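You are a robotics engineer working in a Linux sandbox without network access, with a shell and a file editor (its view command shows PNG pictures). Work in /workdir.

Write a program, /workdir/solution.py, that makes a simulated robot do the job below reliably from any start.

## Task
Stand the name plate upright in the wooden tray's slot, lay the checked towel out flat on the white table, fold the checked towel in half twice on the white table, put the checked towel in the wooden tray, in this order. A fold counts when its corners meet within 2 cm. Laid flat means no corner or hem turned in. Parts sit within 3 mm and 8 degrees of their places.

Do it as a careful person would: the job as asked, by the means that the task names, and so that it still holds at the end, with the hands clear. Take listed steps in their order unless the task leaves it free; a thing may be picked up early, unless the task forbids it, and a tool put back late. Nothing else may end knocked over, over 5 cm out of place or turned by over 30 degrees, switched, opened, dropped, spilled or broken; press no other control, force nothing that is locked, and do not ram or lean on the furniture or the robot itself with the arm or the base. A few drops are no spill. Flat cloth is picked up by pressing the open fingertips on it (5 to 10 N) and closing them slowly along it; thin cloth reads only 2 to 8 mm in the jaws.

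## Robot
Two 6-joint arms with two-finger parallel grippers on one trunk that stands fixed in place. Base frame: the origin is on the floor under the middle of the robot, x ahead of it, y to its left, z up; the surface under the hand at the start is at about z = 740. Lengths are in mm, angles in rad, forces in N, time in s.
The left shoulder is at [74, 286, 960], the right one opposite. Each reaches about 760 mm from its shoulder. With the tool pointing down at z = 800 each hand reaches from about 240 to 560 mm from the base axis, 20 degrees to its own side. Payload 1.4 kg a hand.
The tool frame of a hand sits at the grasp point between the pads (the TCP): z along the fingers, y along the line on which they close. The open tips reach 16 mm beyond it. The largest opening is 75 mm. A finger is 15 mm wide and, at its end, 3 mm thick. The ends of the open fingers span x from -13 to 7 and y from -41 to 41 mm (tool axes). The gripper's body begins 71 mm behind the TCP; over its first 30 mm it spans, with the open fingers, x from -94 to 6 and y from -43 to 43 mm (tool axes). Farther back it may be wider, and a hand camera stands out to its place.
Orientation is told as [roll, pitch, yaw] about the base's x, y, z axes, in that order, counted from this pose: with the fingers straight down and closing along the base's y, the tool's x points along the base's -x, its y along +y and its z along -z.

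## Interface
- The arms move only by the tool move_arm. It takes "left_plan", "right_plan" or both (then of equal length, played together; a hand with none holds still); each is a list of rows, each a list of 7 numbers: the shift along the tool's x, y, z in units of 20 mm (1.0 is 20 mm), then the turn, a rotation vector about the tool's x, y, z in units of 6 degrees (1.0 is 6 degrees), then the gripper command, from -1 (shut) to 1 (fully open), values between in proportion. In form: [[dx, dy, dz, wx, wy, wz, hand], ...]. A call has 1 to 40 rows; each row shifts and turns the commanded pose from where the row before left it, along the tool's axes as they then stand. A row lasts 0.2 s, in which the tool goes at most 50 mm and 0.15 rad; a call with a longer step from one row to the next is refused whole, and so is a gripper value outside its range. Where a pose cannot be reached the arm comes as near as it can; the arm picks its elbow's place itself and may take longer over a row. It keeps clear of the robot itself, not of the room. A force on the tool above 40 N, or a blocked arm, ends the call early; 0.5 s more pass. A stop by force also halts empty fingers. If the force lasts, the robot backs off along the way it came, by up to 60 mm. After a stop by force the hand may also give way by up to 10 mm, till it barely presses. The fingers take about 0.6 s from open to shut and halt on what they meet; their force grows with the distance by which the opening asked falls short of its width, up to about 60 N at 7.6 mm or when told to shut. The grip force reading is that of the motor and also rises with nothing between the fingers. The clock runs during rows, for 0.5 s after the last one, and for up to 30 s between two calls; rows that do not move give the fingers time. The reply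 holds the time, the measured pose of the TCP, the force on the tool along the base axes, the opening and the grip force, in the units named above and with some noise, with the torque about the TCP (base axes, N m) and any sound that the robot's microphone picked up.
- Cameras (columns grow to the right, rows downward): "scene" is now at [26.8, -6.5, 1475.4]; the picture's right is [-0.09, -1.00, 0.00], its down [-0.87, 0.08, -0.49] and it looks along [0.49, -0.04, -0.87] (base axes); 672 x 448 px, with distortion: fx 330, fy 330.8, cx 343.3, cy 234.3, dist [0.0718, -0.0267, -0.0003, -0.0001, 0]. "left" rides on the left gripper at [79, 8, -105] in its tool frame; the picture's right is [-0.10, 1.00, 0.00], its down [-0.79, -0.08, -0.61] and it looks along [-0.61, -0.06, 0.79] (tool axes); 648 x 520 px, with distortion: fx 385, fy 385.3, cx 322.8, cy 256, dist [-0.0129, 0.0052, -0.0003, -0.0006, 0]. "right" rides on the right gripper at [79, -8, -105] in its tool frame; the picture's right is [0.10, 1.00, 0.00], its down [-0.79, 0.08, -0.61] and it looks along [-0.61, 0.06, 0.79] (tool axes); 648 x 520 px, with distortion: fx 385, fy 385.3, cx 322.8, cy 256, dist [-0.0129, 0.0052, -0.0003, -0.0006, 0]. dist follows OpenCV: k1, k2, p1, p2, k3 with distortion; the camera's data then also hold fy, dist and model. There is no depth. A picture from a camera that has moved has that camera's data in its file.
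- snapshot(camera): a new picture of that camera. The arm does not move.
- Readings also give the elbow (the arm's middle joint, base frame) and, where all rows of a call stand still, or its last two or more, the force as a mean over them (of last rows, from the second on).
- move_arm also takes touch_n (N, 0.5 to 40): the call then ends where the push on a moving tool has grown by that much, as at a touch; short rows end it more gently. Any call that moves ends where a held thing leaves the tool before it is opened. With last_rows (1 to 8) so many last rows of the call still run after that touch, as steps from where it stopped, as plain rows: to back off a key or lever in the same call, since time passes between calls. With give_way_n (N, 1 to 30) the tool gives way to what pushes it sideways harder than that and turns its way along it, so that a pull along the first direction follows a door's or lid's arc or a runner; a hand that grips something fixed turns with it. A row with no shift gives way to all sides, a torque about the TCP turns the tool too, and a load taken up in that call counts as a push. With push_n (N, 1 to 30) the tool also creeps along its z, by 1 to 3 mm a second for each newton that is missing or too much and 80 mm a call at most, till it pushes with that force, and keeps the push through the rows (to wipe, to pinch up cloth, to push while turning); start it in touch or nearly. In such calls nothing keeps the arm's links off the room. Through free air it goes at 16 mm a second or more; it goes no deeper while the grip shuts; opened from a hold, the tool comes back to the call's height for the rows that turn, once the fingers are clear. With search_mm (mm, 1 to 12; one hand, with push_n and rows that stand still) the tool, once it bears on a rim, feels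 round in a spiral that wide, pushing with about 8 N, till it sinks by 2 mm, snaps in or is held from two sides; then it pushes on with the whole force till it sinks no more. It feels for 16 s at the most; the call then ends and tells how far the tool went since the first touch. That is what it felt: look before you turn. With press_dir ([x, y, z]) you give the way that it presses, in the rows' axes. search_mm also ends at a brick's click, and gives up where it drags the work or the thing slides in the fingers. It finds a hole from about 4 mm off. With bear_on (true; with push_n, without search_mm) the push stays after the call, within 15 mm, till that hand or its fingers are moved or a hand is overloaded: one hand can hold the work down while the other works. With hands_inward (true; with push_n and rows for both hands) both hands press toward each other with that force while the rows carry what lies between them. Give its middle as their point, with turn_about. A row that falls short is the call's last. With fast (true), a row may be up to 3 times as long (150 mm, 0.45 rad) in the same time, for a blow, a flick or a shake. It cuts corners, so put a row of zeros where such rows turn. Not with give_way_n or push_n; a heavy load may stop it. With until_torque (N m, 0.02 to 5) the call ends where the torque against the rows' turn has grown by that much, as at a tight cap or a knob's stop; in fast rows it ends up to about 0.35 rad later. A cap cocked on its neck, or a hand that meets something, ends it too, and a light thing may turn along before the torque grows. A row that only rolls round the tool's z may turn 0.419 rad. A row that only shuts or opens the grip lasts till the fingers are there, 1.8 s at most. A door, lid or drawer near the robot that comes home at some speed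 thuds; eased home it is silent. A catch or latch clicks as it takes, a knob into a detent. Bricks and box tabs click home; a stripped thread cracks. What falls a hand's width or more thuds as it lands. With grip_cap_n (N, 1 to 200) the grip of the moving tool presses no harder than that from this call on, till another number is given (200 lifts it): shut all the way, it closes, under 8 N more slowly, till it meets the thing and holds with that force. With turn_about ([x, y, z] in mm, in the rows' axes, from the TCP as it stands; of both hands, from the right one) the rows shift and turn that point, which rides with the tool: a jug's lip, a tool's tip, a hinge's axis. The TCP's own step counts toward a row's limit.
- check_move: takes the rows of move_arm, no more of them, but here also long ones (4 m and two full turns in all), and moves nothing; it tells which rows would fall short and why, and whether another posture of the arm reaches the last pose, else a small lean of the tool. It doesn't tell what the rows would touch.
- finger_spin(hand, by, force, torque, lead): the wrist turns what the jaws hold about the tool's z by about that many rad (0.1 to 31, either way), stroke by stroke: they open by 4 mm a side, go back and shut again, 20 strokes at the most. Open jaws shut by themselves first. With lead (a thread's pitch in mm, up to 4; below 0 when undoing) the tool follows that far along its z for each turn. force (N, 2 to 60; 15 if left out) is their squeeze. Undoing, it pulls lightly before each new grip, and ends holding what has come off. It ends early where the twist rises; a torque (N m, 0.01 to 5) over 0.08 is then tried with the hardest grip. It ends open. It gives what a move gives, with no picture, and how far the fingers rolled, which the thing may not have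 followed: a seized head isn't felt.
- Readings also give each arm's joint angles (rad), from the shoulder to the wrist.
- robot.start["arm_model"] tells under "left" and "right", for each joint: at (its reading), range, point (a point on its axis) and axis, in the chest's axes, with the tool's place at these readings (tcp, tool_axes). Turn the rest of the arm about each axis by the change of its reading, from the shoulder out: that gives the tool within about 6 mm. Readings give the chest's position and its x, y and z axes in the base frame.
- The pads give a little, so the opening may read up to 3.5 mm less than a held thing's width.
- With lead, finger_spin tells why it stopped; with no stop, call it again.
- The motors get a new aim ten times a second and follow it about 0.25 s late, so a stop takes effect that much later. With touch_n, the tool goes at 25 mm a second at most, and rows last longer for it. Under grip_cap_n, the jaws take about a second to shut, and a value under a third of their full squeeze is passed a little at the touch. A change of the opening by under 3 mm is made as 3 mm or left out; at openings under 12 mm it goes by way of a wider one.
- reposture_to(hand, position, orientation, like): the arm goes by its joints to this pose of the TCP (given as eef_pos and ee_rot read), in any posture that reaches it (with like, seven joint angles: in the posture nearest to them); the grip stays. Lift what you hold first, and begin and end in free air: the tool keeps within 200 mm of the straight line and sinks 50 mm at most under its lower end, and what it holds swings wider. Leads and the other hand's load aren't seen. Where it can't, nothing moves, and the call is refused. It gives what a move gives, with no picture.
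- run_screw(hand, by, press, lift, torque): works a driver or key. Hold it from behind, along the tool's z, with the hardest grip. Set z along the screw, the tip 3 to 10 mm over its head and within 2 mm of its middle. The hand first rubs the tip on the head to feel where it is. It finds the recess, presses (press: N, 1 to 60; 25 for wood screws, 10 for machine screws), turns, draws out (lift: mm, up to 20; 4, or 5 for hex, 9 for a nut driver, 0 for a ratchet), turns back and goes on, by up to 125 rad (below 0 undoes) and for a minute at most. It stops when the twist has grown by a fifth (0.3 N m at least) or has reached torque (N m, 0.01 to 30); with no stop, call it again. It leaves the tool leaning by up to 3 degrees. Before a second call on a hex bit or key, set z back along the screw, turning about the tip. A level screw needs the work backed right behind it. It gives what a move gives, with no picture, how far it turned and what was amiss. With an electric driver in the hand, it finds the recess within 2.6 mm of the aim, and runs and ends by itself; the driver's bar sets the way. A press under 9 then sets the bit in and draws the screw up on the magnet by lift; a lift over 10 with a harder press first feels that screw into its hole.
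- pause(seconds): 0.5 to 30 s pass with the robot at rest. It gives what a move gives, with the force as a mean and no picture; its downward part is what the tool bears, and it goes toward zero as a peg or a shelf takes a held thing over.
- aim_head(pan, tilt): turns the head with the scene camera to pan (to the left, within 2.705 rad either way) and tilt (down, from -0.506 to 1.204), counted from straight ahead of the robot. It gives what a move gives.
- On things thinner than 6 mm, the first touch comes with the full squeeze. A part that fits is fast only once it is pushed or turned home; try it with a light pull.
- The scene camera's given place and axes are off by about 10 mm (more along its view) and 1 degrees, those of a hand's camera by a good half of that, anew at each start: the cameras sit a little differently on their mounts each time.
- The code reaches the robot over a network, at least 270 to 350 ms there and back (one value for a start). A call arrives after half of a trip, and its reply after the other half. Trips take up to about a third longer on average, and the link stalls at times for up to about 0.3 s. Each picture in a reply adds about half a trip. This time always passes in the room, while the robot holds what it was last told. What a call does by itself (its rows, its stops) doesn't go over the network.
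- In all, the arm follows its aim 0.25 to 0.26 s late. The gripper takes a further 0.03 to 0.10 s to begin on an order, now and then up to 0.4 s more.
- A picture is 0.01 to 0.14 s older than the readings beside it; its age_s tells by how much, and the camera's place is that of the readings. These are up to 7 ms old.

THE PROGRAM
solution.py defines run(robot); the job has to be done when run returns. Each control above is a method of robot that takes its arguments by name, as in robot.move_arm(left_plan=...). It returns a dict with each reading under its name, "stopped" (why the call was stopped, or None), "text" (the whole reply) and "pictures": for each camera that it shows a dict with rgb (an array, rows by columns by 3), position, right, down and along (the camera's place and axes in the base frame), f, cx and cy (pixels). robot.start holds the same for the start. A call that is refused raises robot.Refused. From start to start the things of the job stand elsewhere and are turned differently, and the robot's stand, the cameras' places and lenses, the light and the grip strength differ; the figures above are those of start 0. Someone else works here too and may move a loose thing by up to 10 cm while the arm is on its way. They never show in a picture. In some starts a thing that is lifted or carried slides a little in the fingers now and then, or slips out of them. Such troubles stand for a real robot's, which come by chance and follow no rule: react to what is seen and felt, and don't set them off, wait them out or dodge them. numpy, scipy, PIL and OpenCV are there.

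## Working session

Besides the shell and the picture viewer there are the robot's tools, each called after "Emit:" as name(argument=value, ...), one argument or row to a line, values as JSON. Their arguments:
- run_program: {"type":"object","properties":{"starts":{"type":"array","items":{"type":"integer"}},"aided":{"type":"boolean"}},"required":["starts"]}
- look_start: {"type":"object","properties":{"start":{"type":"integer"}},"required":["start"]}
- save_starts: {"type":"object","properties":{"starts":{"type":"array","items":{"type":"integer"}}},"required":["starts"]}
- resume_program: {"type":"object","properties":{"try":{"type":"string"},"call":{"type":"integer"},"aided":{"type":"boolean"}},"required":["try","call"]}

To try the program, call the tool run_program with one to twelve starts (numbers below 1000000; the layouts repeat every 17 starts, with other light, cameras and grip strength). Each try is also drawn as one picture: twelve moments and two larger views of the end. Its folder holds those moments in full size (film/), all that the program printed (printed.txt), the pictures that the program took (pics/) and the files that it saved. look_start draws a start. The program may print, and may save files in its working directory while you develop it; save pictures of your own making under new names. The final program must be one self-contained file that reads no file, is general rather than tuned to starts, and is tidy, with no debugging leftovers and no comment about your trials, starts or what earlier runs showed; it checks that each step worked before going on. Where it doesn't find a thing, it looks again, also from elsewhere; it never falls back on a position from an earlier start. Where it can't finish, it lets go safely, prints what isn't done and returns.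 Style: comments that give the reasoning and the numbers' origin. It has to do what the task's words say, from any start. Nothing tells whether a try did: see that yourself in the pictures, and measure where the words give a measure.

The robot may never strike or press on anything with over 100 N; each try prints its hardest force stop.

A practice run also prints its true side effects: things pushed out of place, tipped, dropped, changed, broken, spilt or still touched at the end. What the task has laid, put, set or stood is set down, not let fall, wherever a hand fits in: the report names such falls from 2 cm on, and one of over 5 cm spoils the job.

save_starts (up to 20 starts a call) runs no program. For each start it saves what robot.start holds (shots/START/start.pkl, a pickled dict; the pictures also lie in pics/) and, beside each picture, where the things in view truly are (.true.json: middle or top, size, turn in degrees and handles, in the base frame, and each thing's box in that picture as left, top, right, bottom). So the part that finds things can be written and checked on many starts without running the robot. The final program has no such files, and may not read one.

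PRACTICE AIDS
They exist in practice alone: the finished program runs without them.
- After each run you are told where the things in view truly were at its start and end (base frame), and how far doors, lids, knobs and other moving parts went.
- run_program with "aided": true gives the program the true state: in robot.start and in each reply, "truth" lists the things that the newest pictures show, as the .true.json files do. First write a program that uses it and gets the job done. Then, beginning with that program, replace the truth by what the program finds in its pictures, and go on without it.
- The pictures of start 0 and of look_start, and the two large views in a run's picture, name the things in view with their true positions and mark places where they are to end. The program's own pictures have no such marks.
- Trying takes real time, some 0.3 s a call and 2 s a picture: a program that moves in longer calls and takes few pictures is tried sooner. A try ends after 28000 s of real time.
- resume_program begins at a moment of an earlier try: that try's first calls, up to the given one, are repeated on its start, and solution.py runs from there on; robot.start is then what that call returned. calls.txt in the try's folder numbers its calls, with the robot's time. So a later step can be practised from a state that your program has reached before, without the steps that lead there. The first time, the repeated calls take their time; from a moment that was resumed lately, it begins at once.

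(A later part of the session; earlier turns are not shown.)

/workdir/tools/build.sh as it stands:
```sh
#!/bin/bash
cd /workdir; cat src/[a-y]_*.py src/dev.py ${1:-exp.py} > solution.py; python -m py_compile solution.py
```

Emit:
resume_program(
  try="057_start5",
  call=123,
  aided=true,
)

```text
start 5: the program ran to its end; ended at 359 s after 36 calls; force stops 1, the hardest at 40 N; side effects: linen towel is still touched; picture: runs/097_start5/film.png
truly, at the start (base frame, mm): name plate middle [238.0, -357.0, 768.0], turned -58.0 degrees; checked towel middle [447.0, 238.0, 759.0], its own corners [[408.0, 245.0, 741.0], [339.0, 164.0, 770.0], [445.0, 144.0, 741.0], [608.0, 287.0, 741.0]], 30% lying open; white table top [480.0, -55.0, 740.0], turned -90.0 degrees; linen tray top [470.0, -420.0, 746.0], turned -90.0 degrees; wooden tray middle [461.0, -420.0, 755.0], turned -90.0 degrees
truly, at the end (base frame, mm): name plate middle [238.0, -357.0, 768.0], turned -58.0 degrees; checked towel middle [491.0, 133.0, 753.0], its own corners [[296.0, 16.0, 758.0], [333.0, 88.0, 807.0], [586.0, 335.0, 743.0], [584.0, 325.0, 741.0]], 47% lying open; white table top [480.0, -55.0, 740.0], turned -90.0 degrees; linen tray top [470.0, -420.0, 746.0], turned -90.0 degrees; wooden tray middle [461.0, -420.0, 755.0], turned -90.0 degrees
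not done Lost('thin [2.7, 2.0]')
{'a': 0} #14 l 417,204 y-90 w2.3 c2 d138 r-0.4 M-0.02 z1 F6
#14 r 420,-203 y90 w2.3 c0 d136 r0.9 M0.02 z2 F6
  span 424 lag 6
#23 t323 FOLD [422. 187.] -90.0 [438. 168.] 44 true 225,-60,2 219,-85,0 -214,-87,2 -207,-80,0 gaps [25, 10, 433, 434, 441, 427]
#29 t342 FOLD [503. 138.] -138.0 [441. 171.] 44 true 224,-63,2 217,-88,0 -190,-98,2 -183,-90,0 gaps [26, 10, 408, 408, 415, 401]
   end [  5.3 -13. ] [-13.7 150.9] [-2.7 -9.8] [array([279.1,  56.6]), array([378.2, -58.1])]
   end [1.4 0. ] [-11.2 151. ] [ 3.  -2.3] [array([278.7,  56.2]), array([376.5, -59.4])]
#32 t349 FOLD [328.  -2.] -144.0 [-11. 151.] None true 5,-49,2 1,-75,0 -403,-126,2 -397,-118,0 gaps [26, 10, 408, 408, 415, 401]
#35 edge [('l', 2.7, array([ 2.2, -2.7,  1. ])), ('r', 2.0, array([ 6.7, -1.7,  2.8]))]
Lost fold_across:2016 carry_end:1999 thin [2.7, 2.0]
```

```bash
cd /workdir; ls; ls src tools tmp | head -150; wc -l src/*.py; cat tools/f.sh; cat tmp/eF.py
```

```text
__pycache__
core0.py
exp.py
exp_cloth.py
exp_plate.py
expc.py
old
pics
runs
shots
solution.py
src
start0
tmp
tools
src:
a_core.py
b_tray.py
c_plate.py
d_towel.py
dev.py
j_job.py
k_cloth.py
l_flat.py
m_fold.py

tmp:
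a.png
a.py
b.png
cal.pkl
cal.py
cal0.py
cal11.py
cal16.py
cal2.py
cal3.py
cal4.py
cal52_4.py
cal57_5.py
cal6.py
chk.py
d.py
d_towel_040.py
d_towel_old.py
e.py
eB.py
eC.py
eF.py
eG.py
eJ.py
eP.py
eR.py
eS.py
eT.py
eT2.py
eU.py
eV.py
eW.py
eX.py
eY.py
fine.py
head.py
k_052.py
k_cloth_040.py
k_cloth_old.py
l_052.py
lab.py
lib.py
m_052.py
mod.py
mod2.py
pl.py
pl2.py
pl3.py
reach.py
shape.py
t1.py
t2.py
t3.py
t4.py
t5.py
t6.py
v.png
z.png

tools:
big.py
build.sh
corn.py
crop.py
cs.py
embed.py
f.sh
geo.py
last.sh
lat.py
lg.py
mont.py
off.py
pin.py
pk.py
reg.py
seq.py
tips.py
top.py
v.sh
zoom.py
   391 src/a_core.py
   163 src/b_tray.py
   154 src/c_plate.py
   275 src/d_towel.py
    98 src/dev.py
   311 src/j_job.py
   256 src/k_cloth.py
   289 src/l_flat.py
   244 src/m_fold.py
  2181 total
#!/bin/bash
cd /workdir; (cat tmp/cal$1.py; echo "V=dict($2)"; cat tmp/eF.py) > exp.py; tools/build.sh; python -c "import solution"
def run(robot):
    r,s=resumed(robot,CAL); f=Folding(s); b=s.body; side=-1; a,z=V.get('a',0),V.get('z',3)
    try:
        if a==0:
            f.fold_along(f.look().sheets()[0], TOWEL[1] / 2, 1, max(f.room()[0] + 240, 480), -side * 180)
        if a<=1<=z:
            toward=side*rad(V.get('toward',100))
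            for _ in range(3):
                top,frame=f.packet(1,toward); toward=side*rad(140)
                if f.fold_across(top,frame): break
        if z>=2:
            for _ in range(4):
                top,frame=f.packet(2,0.0)
                if z==2 or f.stow(top,frame): break
    except Exception as e: blame(e); say('not done', repr(e))
    say(V,''.join(l for l in open('log.txt') if 'offset' not in l and 'level' not in l)[-4000:])
```

```bash
cd /workdir; cat src/m_fold.py
```

```text
# ---------------------------------------------------------------- steps 3 and 4: folding, and into the tray

FOLDED = {1: vec(437, 157), 2: vec(222, 164)}      # as measured: each fold's bend takes up a few mm
HALF = FOLDED[1][1] / 2
LAYER = 1.15             # the cloth's thickness, as felt
BITE = 39.0              # less than two checks of cloth slide under the finger instead of rising
GAP = 11.0               # the outer finger comes down this far beyond the hems
END_SPAN, END_LEAN = 124.0, np.radians(30)         # leaning apart, two grippers that face each other come this close


def facing(end, back, z, span=END_SPAN, lean=END_LEAN, tilt=0.0):
    """Both hands' poses at an end of the folded towel: end is a frame in its middle with x pointing
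    outward, the fingertips are back mm inside, and tilt swings them outward."""
    poses = {}
    for hand in HANDS:
        R = rot(tilt * along(end[2] - np.pi / 2)) @ tool_down(end[2] + SIDE[hand] * np.pi / 2, lean)
        poses[hand] = np.r_[out_of(end, (-back, -SIDE[hand] * span / 2)), z] - TIP * R[:, 2], R
    return poses


def jaw_pose(tip, R, out, width):
    """The pose in which the inner one of two fingertips, that far apart, is at tip."""
    return tip + width / 2 * R[:, 1] * np.sign(R[:, 1] @ out) - TIP * R[:, 2], R


class Folding(ClothHands):
    """The first fold is made by lifting the towel by the fold line; the corners then miss by twice the pinch's
    error. A pinch doesn't take several layers surely, so from then on the towel is held by its edges."""

    def run(self, folds=0):
        side = SIDE[self.station.near]
        for _ in range(14):
            try:
                if folds == 0:
                    self.fold_along(Flattening(self.station).run(), TOWEL[1] / 2, 1, max(self.room()[0] + 240, 480), -side * 180)
                    folds, toward = 1, side * np.pi / 2
                    continue
                top, frame = self.packet(folds, toward if folds == 1 else 0.0)
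                if frame is None:
                    folds = 0
                elif folds == 1:
                    toward = side * np.radians(140)
                    folds += self.fold_across(top, frame)
                elif self.stow(top, frame):
                    return
            except Lost as lost:
                blame(lost)
                self.put_down()
        raise Trouble("the towel is not folded")

    def packet(self, folds, toward):
        """The view, and the folded towel's frame, with x along its length and as near to that heading as can be;
        None for the frame if the size is wrong."""
        top = self.look()
        sheets = top.sheets()
        if not sheets:
            return top, None
        frame, size = sheets[0].outline()
        if size[0] < size[1]:
            frame, size = frame + (0, 0, np.pi / 2), size[::-1]
        frame[2] = toward + wrap(frame[2] - toward, np.pi)
        dev_fold(self.body, frame, size, sheets[0])
        return top, frame if (np.abs(size - FOLDED[folds]) < 22).all() else None

    def slide(self, frame, goal, places, width):
        """Moves the towel from frame to goal under fingertips that press on these places of it. Cloth
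        holds better on cloth than on the table, so the layers stay as they are."""
        body, ways = self.body, {}
        for hand, place in places.items():
            steps = [frame + s * (goal - frame) for s in np.linspace(0, 1, 7)]
            ahead = self.azimuth(hand, out_of(steps[3], place))
            yaw = ahead + wrap(steps[3][2] + np.pi / 2 - ahead, np.pi if len(places) > 1 else 1e-6) - steps[3][2]
            ways[hand] = [body.arm[hand].reach(at_height(out_of(step, place), TABLE_Z + 3), yaw + step[2], 0.0, True, 40) for step in steps]
            if not all(ways[hand]):
                raise OutOfReach
        pressed = {h: [(p - (self.press_depth(h, p) - 6) * UP, R) for p, R in way] for h, way in ways.items()}
        self.hover({h: way[0] for h, way in ways.items()}, 45, opening(width))
        body.move({h: [(way[0][0] + 12 * UP, way[0][1]), pressed[h][0]] for h, way in ways.items()}, step=9, rest=1)
        if width:                # it takes both fingertips to turn the towel with one hand
            self.level(places)
        body.move({h: [(p, R @ way[0][1].T @ body.aim(h)[1]) for p, R in way] for h, way in pressed.items()}, step=12)
        body.move({h: (way[-1][0] + 60 * UP, way[-1][1]) for h, way in ways.items()}, step=14)

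    def sight_end(self, end, back, slack):
        """Each hand's camera finds the corner on its side; returns the end's frame as they see it."""
        views = {hand: Top(self.body.look(hand), self.station.table, self.station.tray) for hand in HANDS}
        for reach in (slack, 18):
            turns = [wrap(close.grain(out_of(end, (-25, -SIDE[h] * 50))) - end[2], np.pi / 2) for h, close in views.items()]
            end, corners = end + (0, 0, np.mean(turns)), []
            for hand, close in views.items():
                sides = np.sort(-SIDE[hand] * vec(HALF - 45 - reach / 2, HALF + reach + 8))
                box = close.extent(end, (-back, sides[0]), (reach + 8, sides[1]))
                if box is None:
                    raise Lost
                corners.append(vec(box[1, 0], box[int(SIDE[hand] < 0), 1]))
            shift, run = np.mean(corners, 0), corners[1] - corners[0]
            print("   end", shift, run, np.degrees(turns), [out_of(end, c) for c in corners])
            if np.abs(shift).max() > reach + 4 or abs(run[0]) > 25 or abs(run[1] - 2 * HALF) > 25:
                raise Lost
            end = np.r_[out_of(end, shift), end[2]]
        dev_fold(self.body, end, run, None)
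        return end

    def take_edge(self, poses, out, layers, bite):
        """poses: where each hand's inner finger pins all layers. The outer one comes along the table and pushes their edges
        up against it. Till they have all begun to rise, the hand rolls so that this finger stays down."""
        body, wide = self.body, bite + GAP

        def rolled(R, width):
            return rot(np.arcsin(layers * LAYER / (max(width, bite - 20) + 3)) * np.cross(UP, out)) @ R

        def at(height):
            return {h: jaw_pose(p + TIP * R[:, 2] + (height or -self.press_depth(h, p)) * UP, rolled(R, wide), out, wide)
                    for h, (p, R) in poses.items()}

        body.move(at(25), step=15, grip=opening(wide), rest=1)
        body.move({h: [at(10)[h], at(None)[h]] for h in poses}, step=9, rest=1)
        self.level(poses)
        strokes = {}
        for hand, (_, upright) in poses.items():
            p, R = body.aim(hand)
            pin, R = p - jaw_pose(np.zeros(3), R, out, wide)[0], rolled(np.eye(3), wide).T @ R
            strokes[hand] = [(*jaw_pose(pin, rolled(R, width), out, width), opening(width)) for width in np.r_[wide - 5:0:-5, 0, 0, 0]]
            self.holds[hand] = heading(-out) - yaw_of(upright)
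        if body.play(strokes):
            body.jaws(poses, -1.0, rows=2)
        print("#%d edge" % body.robot.n, [(h[0], body.width(h), body.tip(h) - p - TIP * R[:, 2]) for h, (p, R) in poses.items()])

    def lay_edge(self, poses, out):
        """Lets go at these poses. Only the outer finger moves, and the cloth springs after it."""
        body = self.body
        body.move(poses, step=10, rest=1)
        tips = {hand: body.tip(hand) for hand in poses}
        body.play({h: [(*jaw_pose(p + TIP * R[:, 2], R, out, width), opening(width + body.width(h))) for width in (0, 5, 10, 15, 20, 24, 24)]
                   for h, (p, R) in poses.items()})
        self.holds.clear()
        body.move({h: (body.aim(h)[0] - 45 * R[:, 2] + 15 * UP, R) for h, (_, R) in poses.items()}, step=12)
        print("   laid", [(tips[h] - p - TIP * R[:, 2]) for h, (p, R) in poses.items()])
        return tips

    def pat(self, hand, points, ridge, z):
        """Presses the ridge that a grip has left; the fingertips stand in line with it."""
        for point in points:
            p, R = self.pinch_pose(hand, Spot(point, ridge, self.azimuth(hand, point)), 30)
            p = p + (z - TABLE_Z) * UP
            self.body.move({hand: (p + 45 * UP, R)}, by_joints=True, grip=opening(36))
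            self.body.move({hand: [(p + 20 * UP, R), (p - 12 * UP, R), (p - 12 * UP, R), (p + 45 * UP, R)]}, step=10)

    def carry_end(self, way, span, step):
        """way: frames with heights, for the middle between the fingertips. The hands gain reach by swinging them away from the robot."""
        body, goals = self.body, []
        for end, z in way:
            options = (facing(end, 0, z, span, tilt=-tilt) for tilt in np.radians(np.arange(0, 70, 5)))
            goals.append(next((poses for poses in options if all(body.arm[h].fits(*poses[h]) for h in HANDS)), None))
        if None in goals or body.move({h: [poses[h] for poses in goals] for h in HANDS}, step=step):
            raise Lost("carry_end %s" % (None in goals))
        if min(body.width(hand) for hand in HANDS) < 2.6:       # one doubled layer reads 2 mm, two read over 3
            raise Lost("thin %s" % [body.width(hand) for hand in HANDS])

    def fold_across(self, top, frame):
        """Both hands hang the towel by one end and lay it down in a U, so that the held end lands the way it lay.
        Before that, the end is turned to where both reach it. Returns whether the fold is made."""
        body, near, side = self.body, self.room()[0], SIDE[self.station.near]
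        end = np.r_[out_of(frame, (FOLDED[1][0] / 2, 0)), frame[2]]
        goal = vec(max(near + 105, 325), side * 10, side * np.radians(145))
        if abs(wrap(end[2] - goal[2])) > 0.25 or norm(end[:2] - goal[:2]) > 45:
            self.slide(end, goal, {self.station.near: (-55, 0), OTHER[self.station.near]: (-265, 0)}, 0)
            return False
        self.hover(facing(end, 15, TABLE_Z + 60, 195, np.radians(17)), 0, 1.0)
        end = self.sight_end(end, 70, 30)
        out, stack = along(end[2]), TABLE_Z + 2 * LAYER + 3          # a leaning fingertip touches with its edge
        self.take_edge(facing(end, BITE, stack), out, 2, BITE)
        span, hanging = END_SPAN - 8, FOLDED[1][0] - BITE
        held = np.r_[out_of(end, (-BITE, 0)), end[2]]
        self.carry_end([(held, stack + 20), (held - np.r_[20 * out[:2], 0], stack + 70)], span, 12)
        square = side * np.pi
        start = max(near + 15, 250)
        self.carry_end([(vec(430, 0, square), 950), (vec(410, 0, square), TABLE_Z + hanging + 25),
                        (vec(start, 0, square), TABLE_Z + hanging + 25)], span, 20)
        # The hands outrun what they pay out, so the lower half is dragged straight by about 50 mm.
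        self.carry_end([(vec(start + 355 * s, 0, square), TABLE_Z + 170 + (hanging - 160) * (1 - s ** 1.5)) for s in np.linspace(0, 1, 10)], span, 15)
        dev_look(body, vec(0, 0, 0))
        end, high = vec(start + 50, 0, square), vec(start + 355, 0, square)

        def arc(end, angles):
            goal = np.r_[out_of(end, (-V.get('short', 32), V.get('bias', 4) * side)), end[2]]
            return [(goal + (high - goal) * (1 - np.sin(a)), TABLE_Z + 12 + 158 * np.cos(a) ** 1.3) for a in np.radians(angles)]

        self.carry_end(arc(end, (13, 26, 39, 50)), span, 15)
        end = self.sight_end(end, 60, 40)
        self.carry_end(arc(end, (62, 74)), span, 15)
        goal, z = arc(end, [90])[0]
        tips = self.lay_edge(facing(goal, 0, z, span, tilt=np.radians(35)), along(end[2]))
        far = OTHER[self.station.near]
        self.station.park([self.station.near])
        body.look(far); dev_fold(body, end, vec(0, 0), None)
        self.pat(far, out_of(goal, ((6, side * 48), (6, -side * 40))), end[2] + np.pi / 2, TABLE_Z + 4 * LAYER)
        body.look(far); dev_fold(body, end, vec(0, 0), None)
        return True

    def stow(self, top, frame):
        """Hanging free, the layers would fan out. So the hand on the tray's side lifts only the closed edge
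        that faces the tray, and draws the towel in over the rim. Returns whether it has done so."""
        body, hand, tray = self.body, self.station.near, self.station.tray
        side, bite = SIDE[hand], V.get('bite', 46)
        place = into(tray, frame)
        goal = np.r_[out_of(tray, (V.get('gx', 5), -side * (TRAY_HALF[1] + HALF + 60))), tray[2]]
        if abs(place[0] - V.get('gx', 5)) > 14 or not 40 < -side * place[1] - TRAY_HALF[1] - HALF < 110 or abs(frame[2] - tray[2]) > 0.08:
            self.slide(frame, goal, {hand: (0, 0)}, 70)
            return False
        edge = np.r_[out_of(frame, (V.get('v', 0), side * FOLDED[2][1] / 2)), frame[2] + side * np.pi / 2]
        shifts, views = self.match({hand: Spot(edge[:2], edge[2], frame[2])}, top)
        edge[:2] += shifts[hand]
        box = views[hand].extent(edge, (-50, -35), (30, 35))
        if box is None:
            raise Lost
        edge[:2] = out_of(edge, (box[1, 0], 0))
        dev_fold(body, edge, box[1], None)
        out, pin = along(edge[2]), np.r_[out_of(edge, (-bite, 0)), TABLE_Z + 4 * LAYER]
        p, upright = self.pinch_pose(hand, Spot(pin[:2], edge[2], frame[2]), 10)
        self.take_edge({hand: (p + 4 * LAYER * UP, upright)}, out, 4, bite)

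        def pose(point, z, tilt):
            R = rot(np.radians(tilt) * np.cross(UP, out)) @ upright
            return at_height(point, z) - TIP * R[:, 2], R

        body.move({hand: [pose(pin, TABLE_Z + 18, 0), pose(pin, TABLE_Z + 45, 15)]}, step=12)
        close = Top(body.look(hand), self.station.table, self.station.tray)
        left = close.at(out_of(edge, cells((-12, -10), (-4, 10)) * RES)).mean()
        print("   left %.2f w %.1f" % (left, body.width(hand)))
        dev_fold(body, edge, vec(0, 0), None)
        h, roll = V.get('h', 68), V.get('roll', 35)
        way = [out_of(tray, (into(tray, pin)[0], side * y)) for y in (-TRAY_HALF[1] - 70, -70, 10, HALF - bite / 2 + V.get('more', 12))]
        body.move({hand: [pose(way[0], TABLE_Z + h, roll), pose(way[1], TABLE_Z + h, roll)]}, step=12)
        body.look(hand); dev_look(body, tray)
        body.move({hand: [pose(way[2], TABLE_Z + h * 0.75, roll), pose(way[3], RIM_Z, roll * 0.7)]}, step=12)
        body.look(hand); dev_fold(body, tray, vec(0, 0), None)
        self.lay_edge({hand: pose(way[3], TRAY_FLOOR + 8, 0)}, out)
        body.look(hand)
        self.look()
        dev_fold(body, tray, vec(0, 0), None)
        return True
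```

```bash
cd /workdir; cat src/k_cloth.py
```

```text
# ---------------------------------------------------------------- handling cloth

PINCH_MM = 44.0          # narrower jaws raise too low a pleat to hold
HEM_GRIP = vec(14, 32)   # from the side and from the held hem: the sides then hang straight
LOW_Z = TABLE_Z + 15     # fingertips at the end of a lay-down
STRIP_Z = TABLE_Z + 45   # down to here the strip of cloth beyond the fingers hangs free
WIDE_SPAN = 260.0        # two grippers that face each other need this much

# Where to pinch, the heading along which the jaws are to close, and the heading toward the towel's middle.
Spot = namedtuple("Spot", "point closing inward")


class Lost(Exception):
    """The towel isn't in the hand, or not where it was seen: look again."""


class OutOfReach(Lost):
    """No pose of the hand gets to that spot."""


def both(angle):
    """A direction for the left hand and its mirror image for the right one."""
    return {hand: SIDE[hand] * np.radians(angle) for hand in HANDS}


def yaw_of(R):
    return heading(R[:, 1]) - np.pi / 2


def shifted(spot, shift):
    return spot._replace(point=spot.point + shift)


def by_hand(spots):
    return dict(zip(HANDS, sorted(spots, key=lambda spot: -spot.point[1])))


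def glide(start, end, high, low):
    """The way of a lay-down. It sinks at 45 degrees and then levels out, so that the hand outruns the cloth it pays out."""
    return [np.r_[start + s * (end - start), low + (high - low) * (1 - s) ** 1.4] for s in np.linspace(0, 1, 8)]


class ClothHands:
    """Pinches, stretches and lays down. The towel is stiff and keeps its creases. So the jaws close along
    its threads (a slanting crease turns a corner in), each hand turns with the cloth it holds, and cloth is
    always laid down trailing, which draws it flat."""

    def __init__(self, station):
        self.station, self.body = station, station.body
        self.holds = {}       # for each hand that holds cloth: the heading toward the towel's middle, counted from its yaw
        for arm in self.body.arm.values():
            arm.floor = self.floor

    def floor(self, points):
        """The height of the table, the tray, the name plate or the robot's stand, with some room round them."""
        stand = (points[..., 0] < 170) & (np.abs(points[..., 1]) < 420)
        points = into(self.station.tray, points)
        tray, plate = (np.abs(points) < TRAY_HALF + 25).all(-1), (np.abs(points - (BOX_X, 0)) < (55, 75)).all(-1)
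        return np.select([stand, plate, tray], [895, RIM_Z + 35, RIM_Z], TABLE_Z)

    def look(self):
        return self.station.look_at_table(self.holds)

    def room(self, half=TOWEL[0] / 2 + 40, wish=0.0):
        """The table's near and far x, and the y nearest to wish that has that much free table on both sides."""
        (near, right), (far, left) = self.station.table
        rim = out_of(self.station.tray, TRAY_HALF * SQUARE)[:, 1]
        right, left = (right, rim.min()) if self.station.near == "left" else (rim.max(), left)
        spare = min(half, (left - right) / 2)
        return near, far, float(np.clip(wish, right + spare, left - spare))

    def nearer_hand(self, point):
        return "left" if point[1] > 0 else "right"

    def azimuth(self, hand, point):
        return heading(point - self.body.arm[hand].base[:2])

    def pinch_pose(self, hand, spot, slew=20):
        """Of the two yaws that close the jaws that way, the one whose camera looks at the cloth, if the arm allows."""
        low, high = self.station.table
        wish = heading(along(spot.inward) + 0.3 * along(self.azimuth(hand, spot.point) - SIDE[hand] * 0.5))
        yaw = wish + wrap(spot.closing + np.pi / 2 - wish, np.pi)
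        if ((spot.point > low + 20) & (spot.point < high - 60)).all():
            for turn, off in ((0, 10), (np.pi, 10), (0, slew), (np.pi, slew)):
                pose = self.body.arm[hand].reach(at_height(spot.point, TABLE_Z), yaw + turn, 0.0, True, off)
                if pose is not None:
                    return pose
        raise OutOfReach("%s %s" % (hand, spot.point))

    def within_reach(self, spots):
        try:
            return all([self.pinch_pose(hand, spot) for hand, spot in spots.items()])
        except OutOfReach:
            return False

    def hover(self, poses, height, grip):
        self.body.move({h: (p + height * UP, R) for h, (p, R) in poses.items()}, by_joints=True, grip=grip)
        self.body.settle(poses)

    def peer(self, spots, height):
        """Each hand's own view of its spot from that height; backing off keeps the spot between the fingers."""
        poses = {}
        for hand, spot in spots.items():
            p, R = self.pinch_pose(hand, spot, 60)
            p, arm = p + height * UP, self.body.arm[hand]
            back = p - 0.6 * (height - 30) * along(yaw_of(R))
            poses[hand] = (back, R) if arm.fits(back, R, 0.05) else (p, R) if arm.fits(p, R, 0.03) else (
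                arm.reach(at_height(spot.point, TABLE_Z + height), yaw_of(R)))
            if poses[hand] is None:
                raise OutOfReach
        self.hover(poses, 0, 1.0)
        return {hand: Top(self.body.look(hand), self.station.table, self.station.tray) for hand in spots}

    def match(self, spots, top):
        """The scene camera is off by up to 20 mm, half the pattern's period. So each hand looks for the
        towel's outline from high up, and then for the checks round its spot. Returns the shifts and the close views."""
        shifts = dict.fromkeys(spots, vec(0, 0))
        for height, radius, reach in ((150, 240, 36), (30, 70, 14)):
            views = self.peer({h: shifted(spot, shifts[h]) for h, spot in spots.items()}, height)
            for hand, close in views.items():
                shifts[hand], likeness = top.offset(close, spots[hand].point, shifts[hand], radius, reach)
                if likeness < 0.76:
                    raise Lost
        return shifts, views

    def take(self, spots, top):
        shifts = self.match(spots, top)[0]
        self.pinch({hand: shifted(spot, shifts[hand]) for hand, spot in spots.items()})

    def press_depth(self, hand, p):
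        """The arm is the softer the farther it reaches."""
        return PRESS + 0.06 * max(norm((p - self.body.arm[hand].base)[:2]) - 420, -60)

    def level(self, hands):
        """Half a degree of roll puts all the load on one fingertip, which then only drags the cloth. The
        torque (0.15 N m or more) tells which one, so each hand rolls till it turns round."""
        body, sides = self.body, dict.fromkeys(hands, 0)
        for _ in range(5):
            goals = {}
            for hand, before in list(sides.items()):
                p, R = body.aim(hand)
                axis = unit(np.cross(UP, R[:, 1]))
                torque = axis @ body.now[hand + "_moment"]
                print("   level", hand[0], "%.2f" % torque)
                sides[hand] = side = np.sign(torque) * (abs(torque) > 0.08)
                if side:
                    axes = rot(np.radians(0.45 if side == -before else 0.9) * side * axis) @ R
                    goals[hand] = p + TIP * (R - axes)[:, 2], axes
                if side in (0, -before):
                    del sides[hand]
            if goals:
                body.move(goals, rest=int(bool(sides)))
            if not sides:
                return

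    def pinch(self, spots):
        """Presses the open fingertips on the cloth and closes them along it."""
        body = self.body
        poses = {hand: self.pinch_pose(hand, spot, 30) for hand, spot in spots.items()}
        self.hover(poses, np.clip(min(body.tip(hand)[2] for hand in spots) - TABLE_Z - 8, 22, 55), opening(PINCH_MM))
        body.move({h: [(p + 12 * UP, R), (p - self.press_depth(h, p) * UP, R)] for h, (p, R) in poses.items()}, step=9, rest=1)
        self.level(poses)
        felt = {h: (np.degrees(body.pose(h)[1][2, 1]), body.pose(h)[1][:, 0] @ body.now[h + "_moment"], body.tip(h)[2] - TABLE_Z, body.now[h + "_wrist_force"][2]) for h in poses}
        if body.jaws(poses, -1.0, rows=5):
            body.jaws(poses, -1.0, rows=2)          # a pleat that gives way can end the call early
        body.move({h: (p + 16 * UP, R) for h, (p, R) in poses.items()}, step=14)
        for hand, (p, R) in poses.items():
            dev_pinch(body, hand, poses[hand], felt[hand])
            if body.width(hand) > 0.5:
                self.holds[hand] = spots[hand].inward - yaw_of(R)
        if any(hand not in self.holds for hand in spots):
            raise Lost

    def inward(self, hand):
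        return yaw_of(self.body.aim(hand)[1]) + self.holds[hand]

    def carry(self, ways, step=30):
        """ways: for each hand a list of places for its fingertips, each with the heading that its cloth is to have there."""
        goals = {}
        for hand, way in ways.items():
            goals[hand] = [self.body.arm[hand].hold(tip, inward - self.holds[hand]) for tip, inward in way]
            if any(pose is None for pose in goals[hand]):
                raise Lost("no hold %s %s" % (hand, way))
        stopped = self.body.move(goals, step=step, by_joints=True)
        if stopped: print("STOP", stopped[:70], {h: self.body.tip(h).round() for h in ways})
        if stopped or any(self.body.width(hand) < 0.3 for hand in ways):
            raise Lost

    def carry_pair(self, way, span, inward, step=25):
        self.carry({h: [(middle + vec(0, SIDE[h] * span / 2, 0), inward[h]) for middle in way] for h in HANDS}, step)

    def stretch(self, middle, most, inward):
        """Lifts the towel, turns it square to the robot and moves the hands apart till it holds them back; returns that span."""
        body, ways = self.body, {}
        left, right = (body.tip(hand) for hand in HANDS)
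        span, turn = min(max(norm(left - right) - 15, WIDE_SPAN), most - 8), heading(left - right) - np.pi / 2
        for hand in HANDS:
            ways[hand] = [(s * middle + (1 - s) * (left + right) / 2 + SIDE[hand] * span / 2 * along(np.pi / 2 + share * turn),
                           self.inward(hand) if share == 1 else inward[hand] + share * turn) for s, share in ((0.25, 1), (0.65, 0.5), (1, 0))]
        self.carry(ways)
        while True:
            lag = sum(SIDE[h] * (body.aim(h)[0] - body.pose(h)[0])[1] for h in HANDS)
            if lag > 12 or span >= most:
                print("  span %.0f lag %.0f" % (span, lag))
                return span - np.clip(lag - 6, 0, 20)
            span = min(span + 22, most)
            self.carry_pair([middle], span, inward)

    def release(self, slides):
        """The fingertips open while they press on the table: that spreads the pleat again. Sliding
        meanwhile, they spread it to that side only."""
        body, lands, strokes, ups = self.body, {}, {}, {}
        for hand, slide in slides.items():
            p, R = body.aim(hand)
            p, R = body.arm[hand].reach(at_height(p + TIP * R[:, 2] + slide, TABLE_Z), yaw_of(R), 0.0, True, 40) or (p + slide, R)
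            del self.holds[hand]
            down = p - (self.press_depth(hand, p) - 6) * UP
            lands[hand], ups[hand] = [(p - slide + 8 * UP, R), (down - slide, R)], (p + 60 * UP, R)
            strokes[hand] = [(down - max(1 - s, 0) * slide, R, opening(min(s + 0.2, 1) * (PINCH_MM + 8)))
                             for s in np.linspace(0, 1.2, 7)]
        body.move(lands, step=9)
        body.play(strokes)
        body.move(ups, step=15)

    def let_go(self, hands):
        self.release(dict.fromkeys(hands, np.zeros(3)))

    def put_down(self):
        """Lowers whatever the hands still hold to the table and lets go; empty hands rise clear of it."""
        body = self.body
        self.holds = {hand: hold for hand, hold in self.holds.items() if body.width(hand) > 0.3}
        tips = {hand: body.tip(hand) for hand in self.holds}
        if any(tip[2] > STRIP_Z + 15 for tip in tips.values()):
            near, _, y = self.room()
            shift = vec(max(near + 140, 400), y, 0) - np.mean(list(tips.values()), 0)
            for hand, tip in tips.items():
                tips[hand] = [body.arm[hand].hold(at_height(tip + shift, z), yaw_of(body.aim(hand)[1]))
                              for z in (max(tip[2], 1000), STRIP_Z)]
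            body.move({hand: way for hand, way in tips.items() if all(way)}, step=25, by_joints=True)
        if self.holds:
            self.let_go(list(self.holds))
        low = {hand: body.pose(hand) for hand in HANDS if body.tip(hand)[2] < STRIP_Z}
        if low:
            self.hover(low, 50, 1.0)

    def fold_along(self, sheet, v, way, end, aside=0.0):
        """Both hands lift the towel by the line v mm from its hem 0-1 and lay it down, going away from
        the robot (way = 1) or toward it, with that line at x = end. The part that leads ends underneath."""
        frames = sheet.frames(vec((HEM_GRIP[0], v), (TOWEL[0] - HEM_GRIP[0], v)))
        self.take(by_hand(Spot(frame[:2], frame[2] + np.pi / 2, frame[2] + turn) for frame, turn in zip(frames, (0, np.pi))), sheet.top)
        y, hanging = self.room(wish=aside)[2], max(v, TOWEL[1] - v)
        span = self.stretch(vec(450, y, TABLE_Z + hanging + 25), TOWEL[0] - 16, both(-90))
        self.carry_pair(glide(vec(end - way * (hanging + 55), y), vec(end, y), TABLE_Z + hanging + 10, LOW_Z), span, both(-90))
        self.release(dict.fromkeys(HANDS, vec(way * PINCH_MM / 2, 0, 0)))
```

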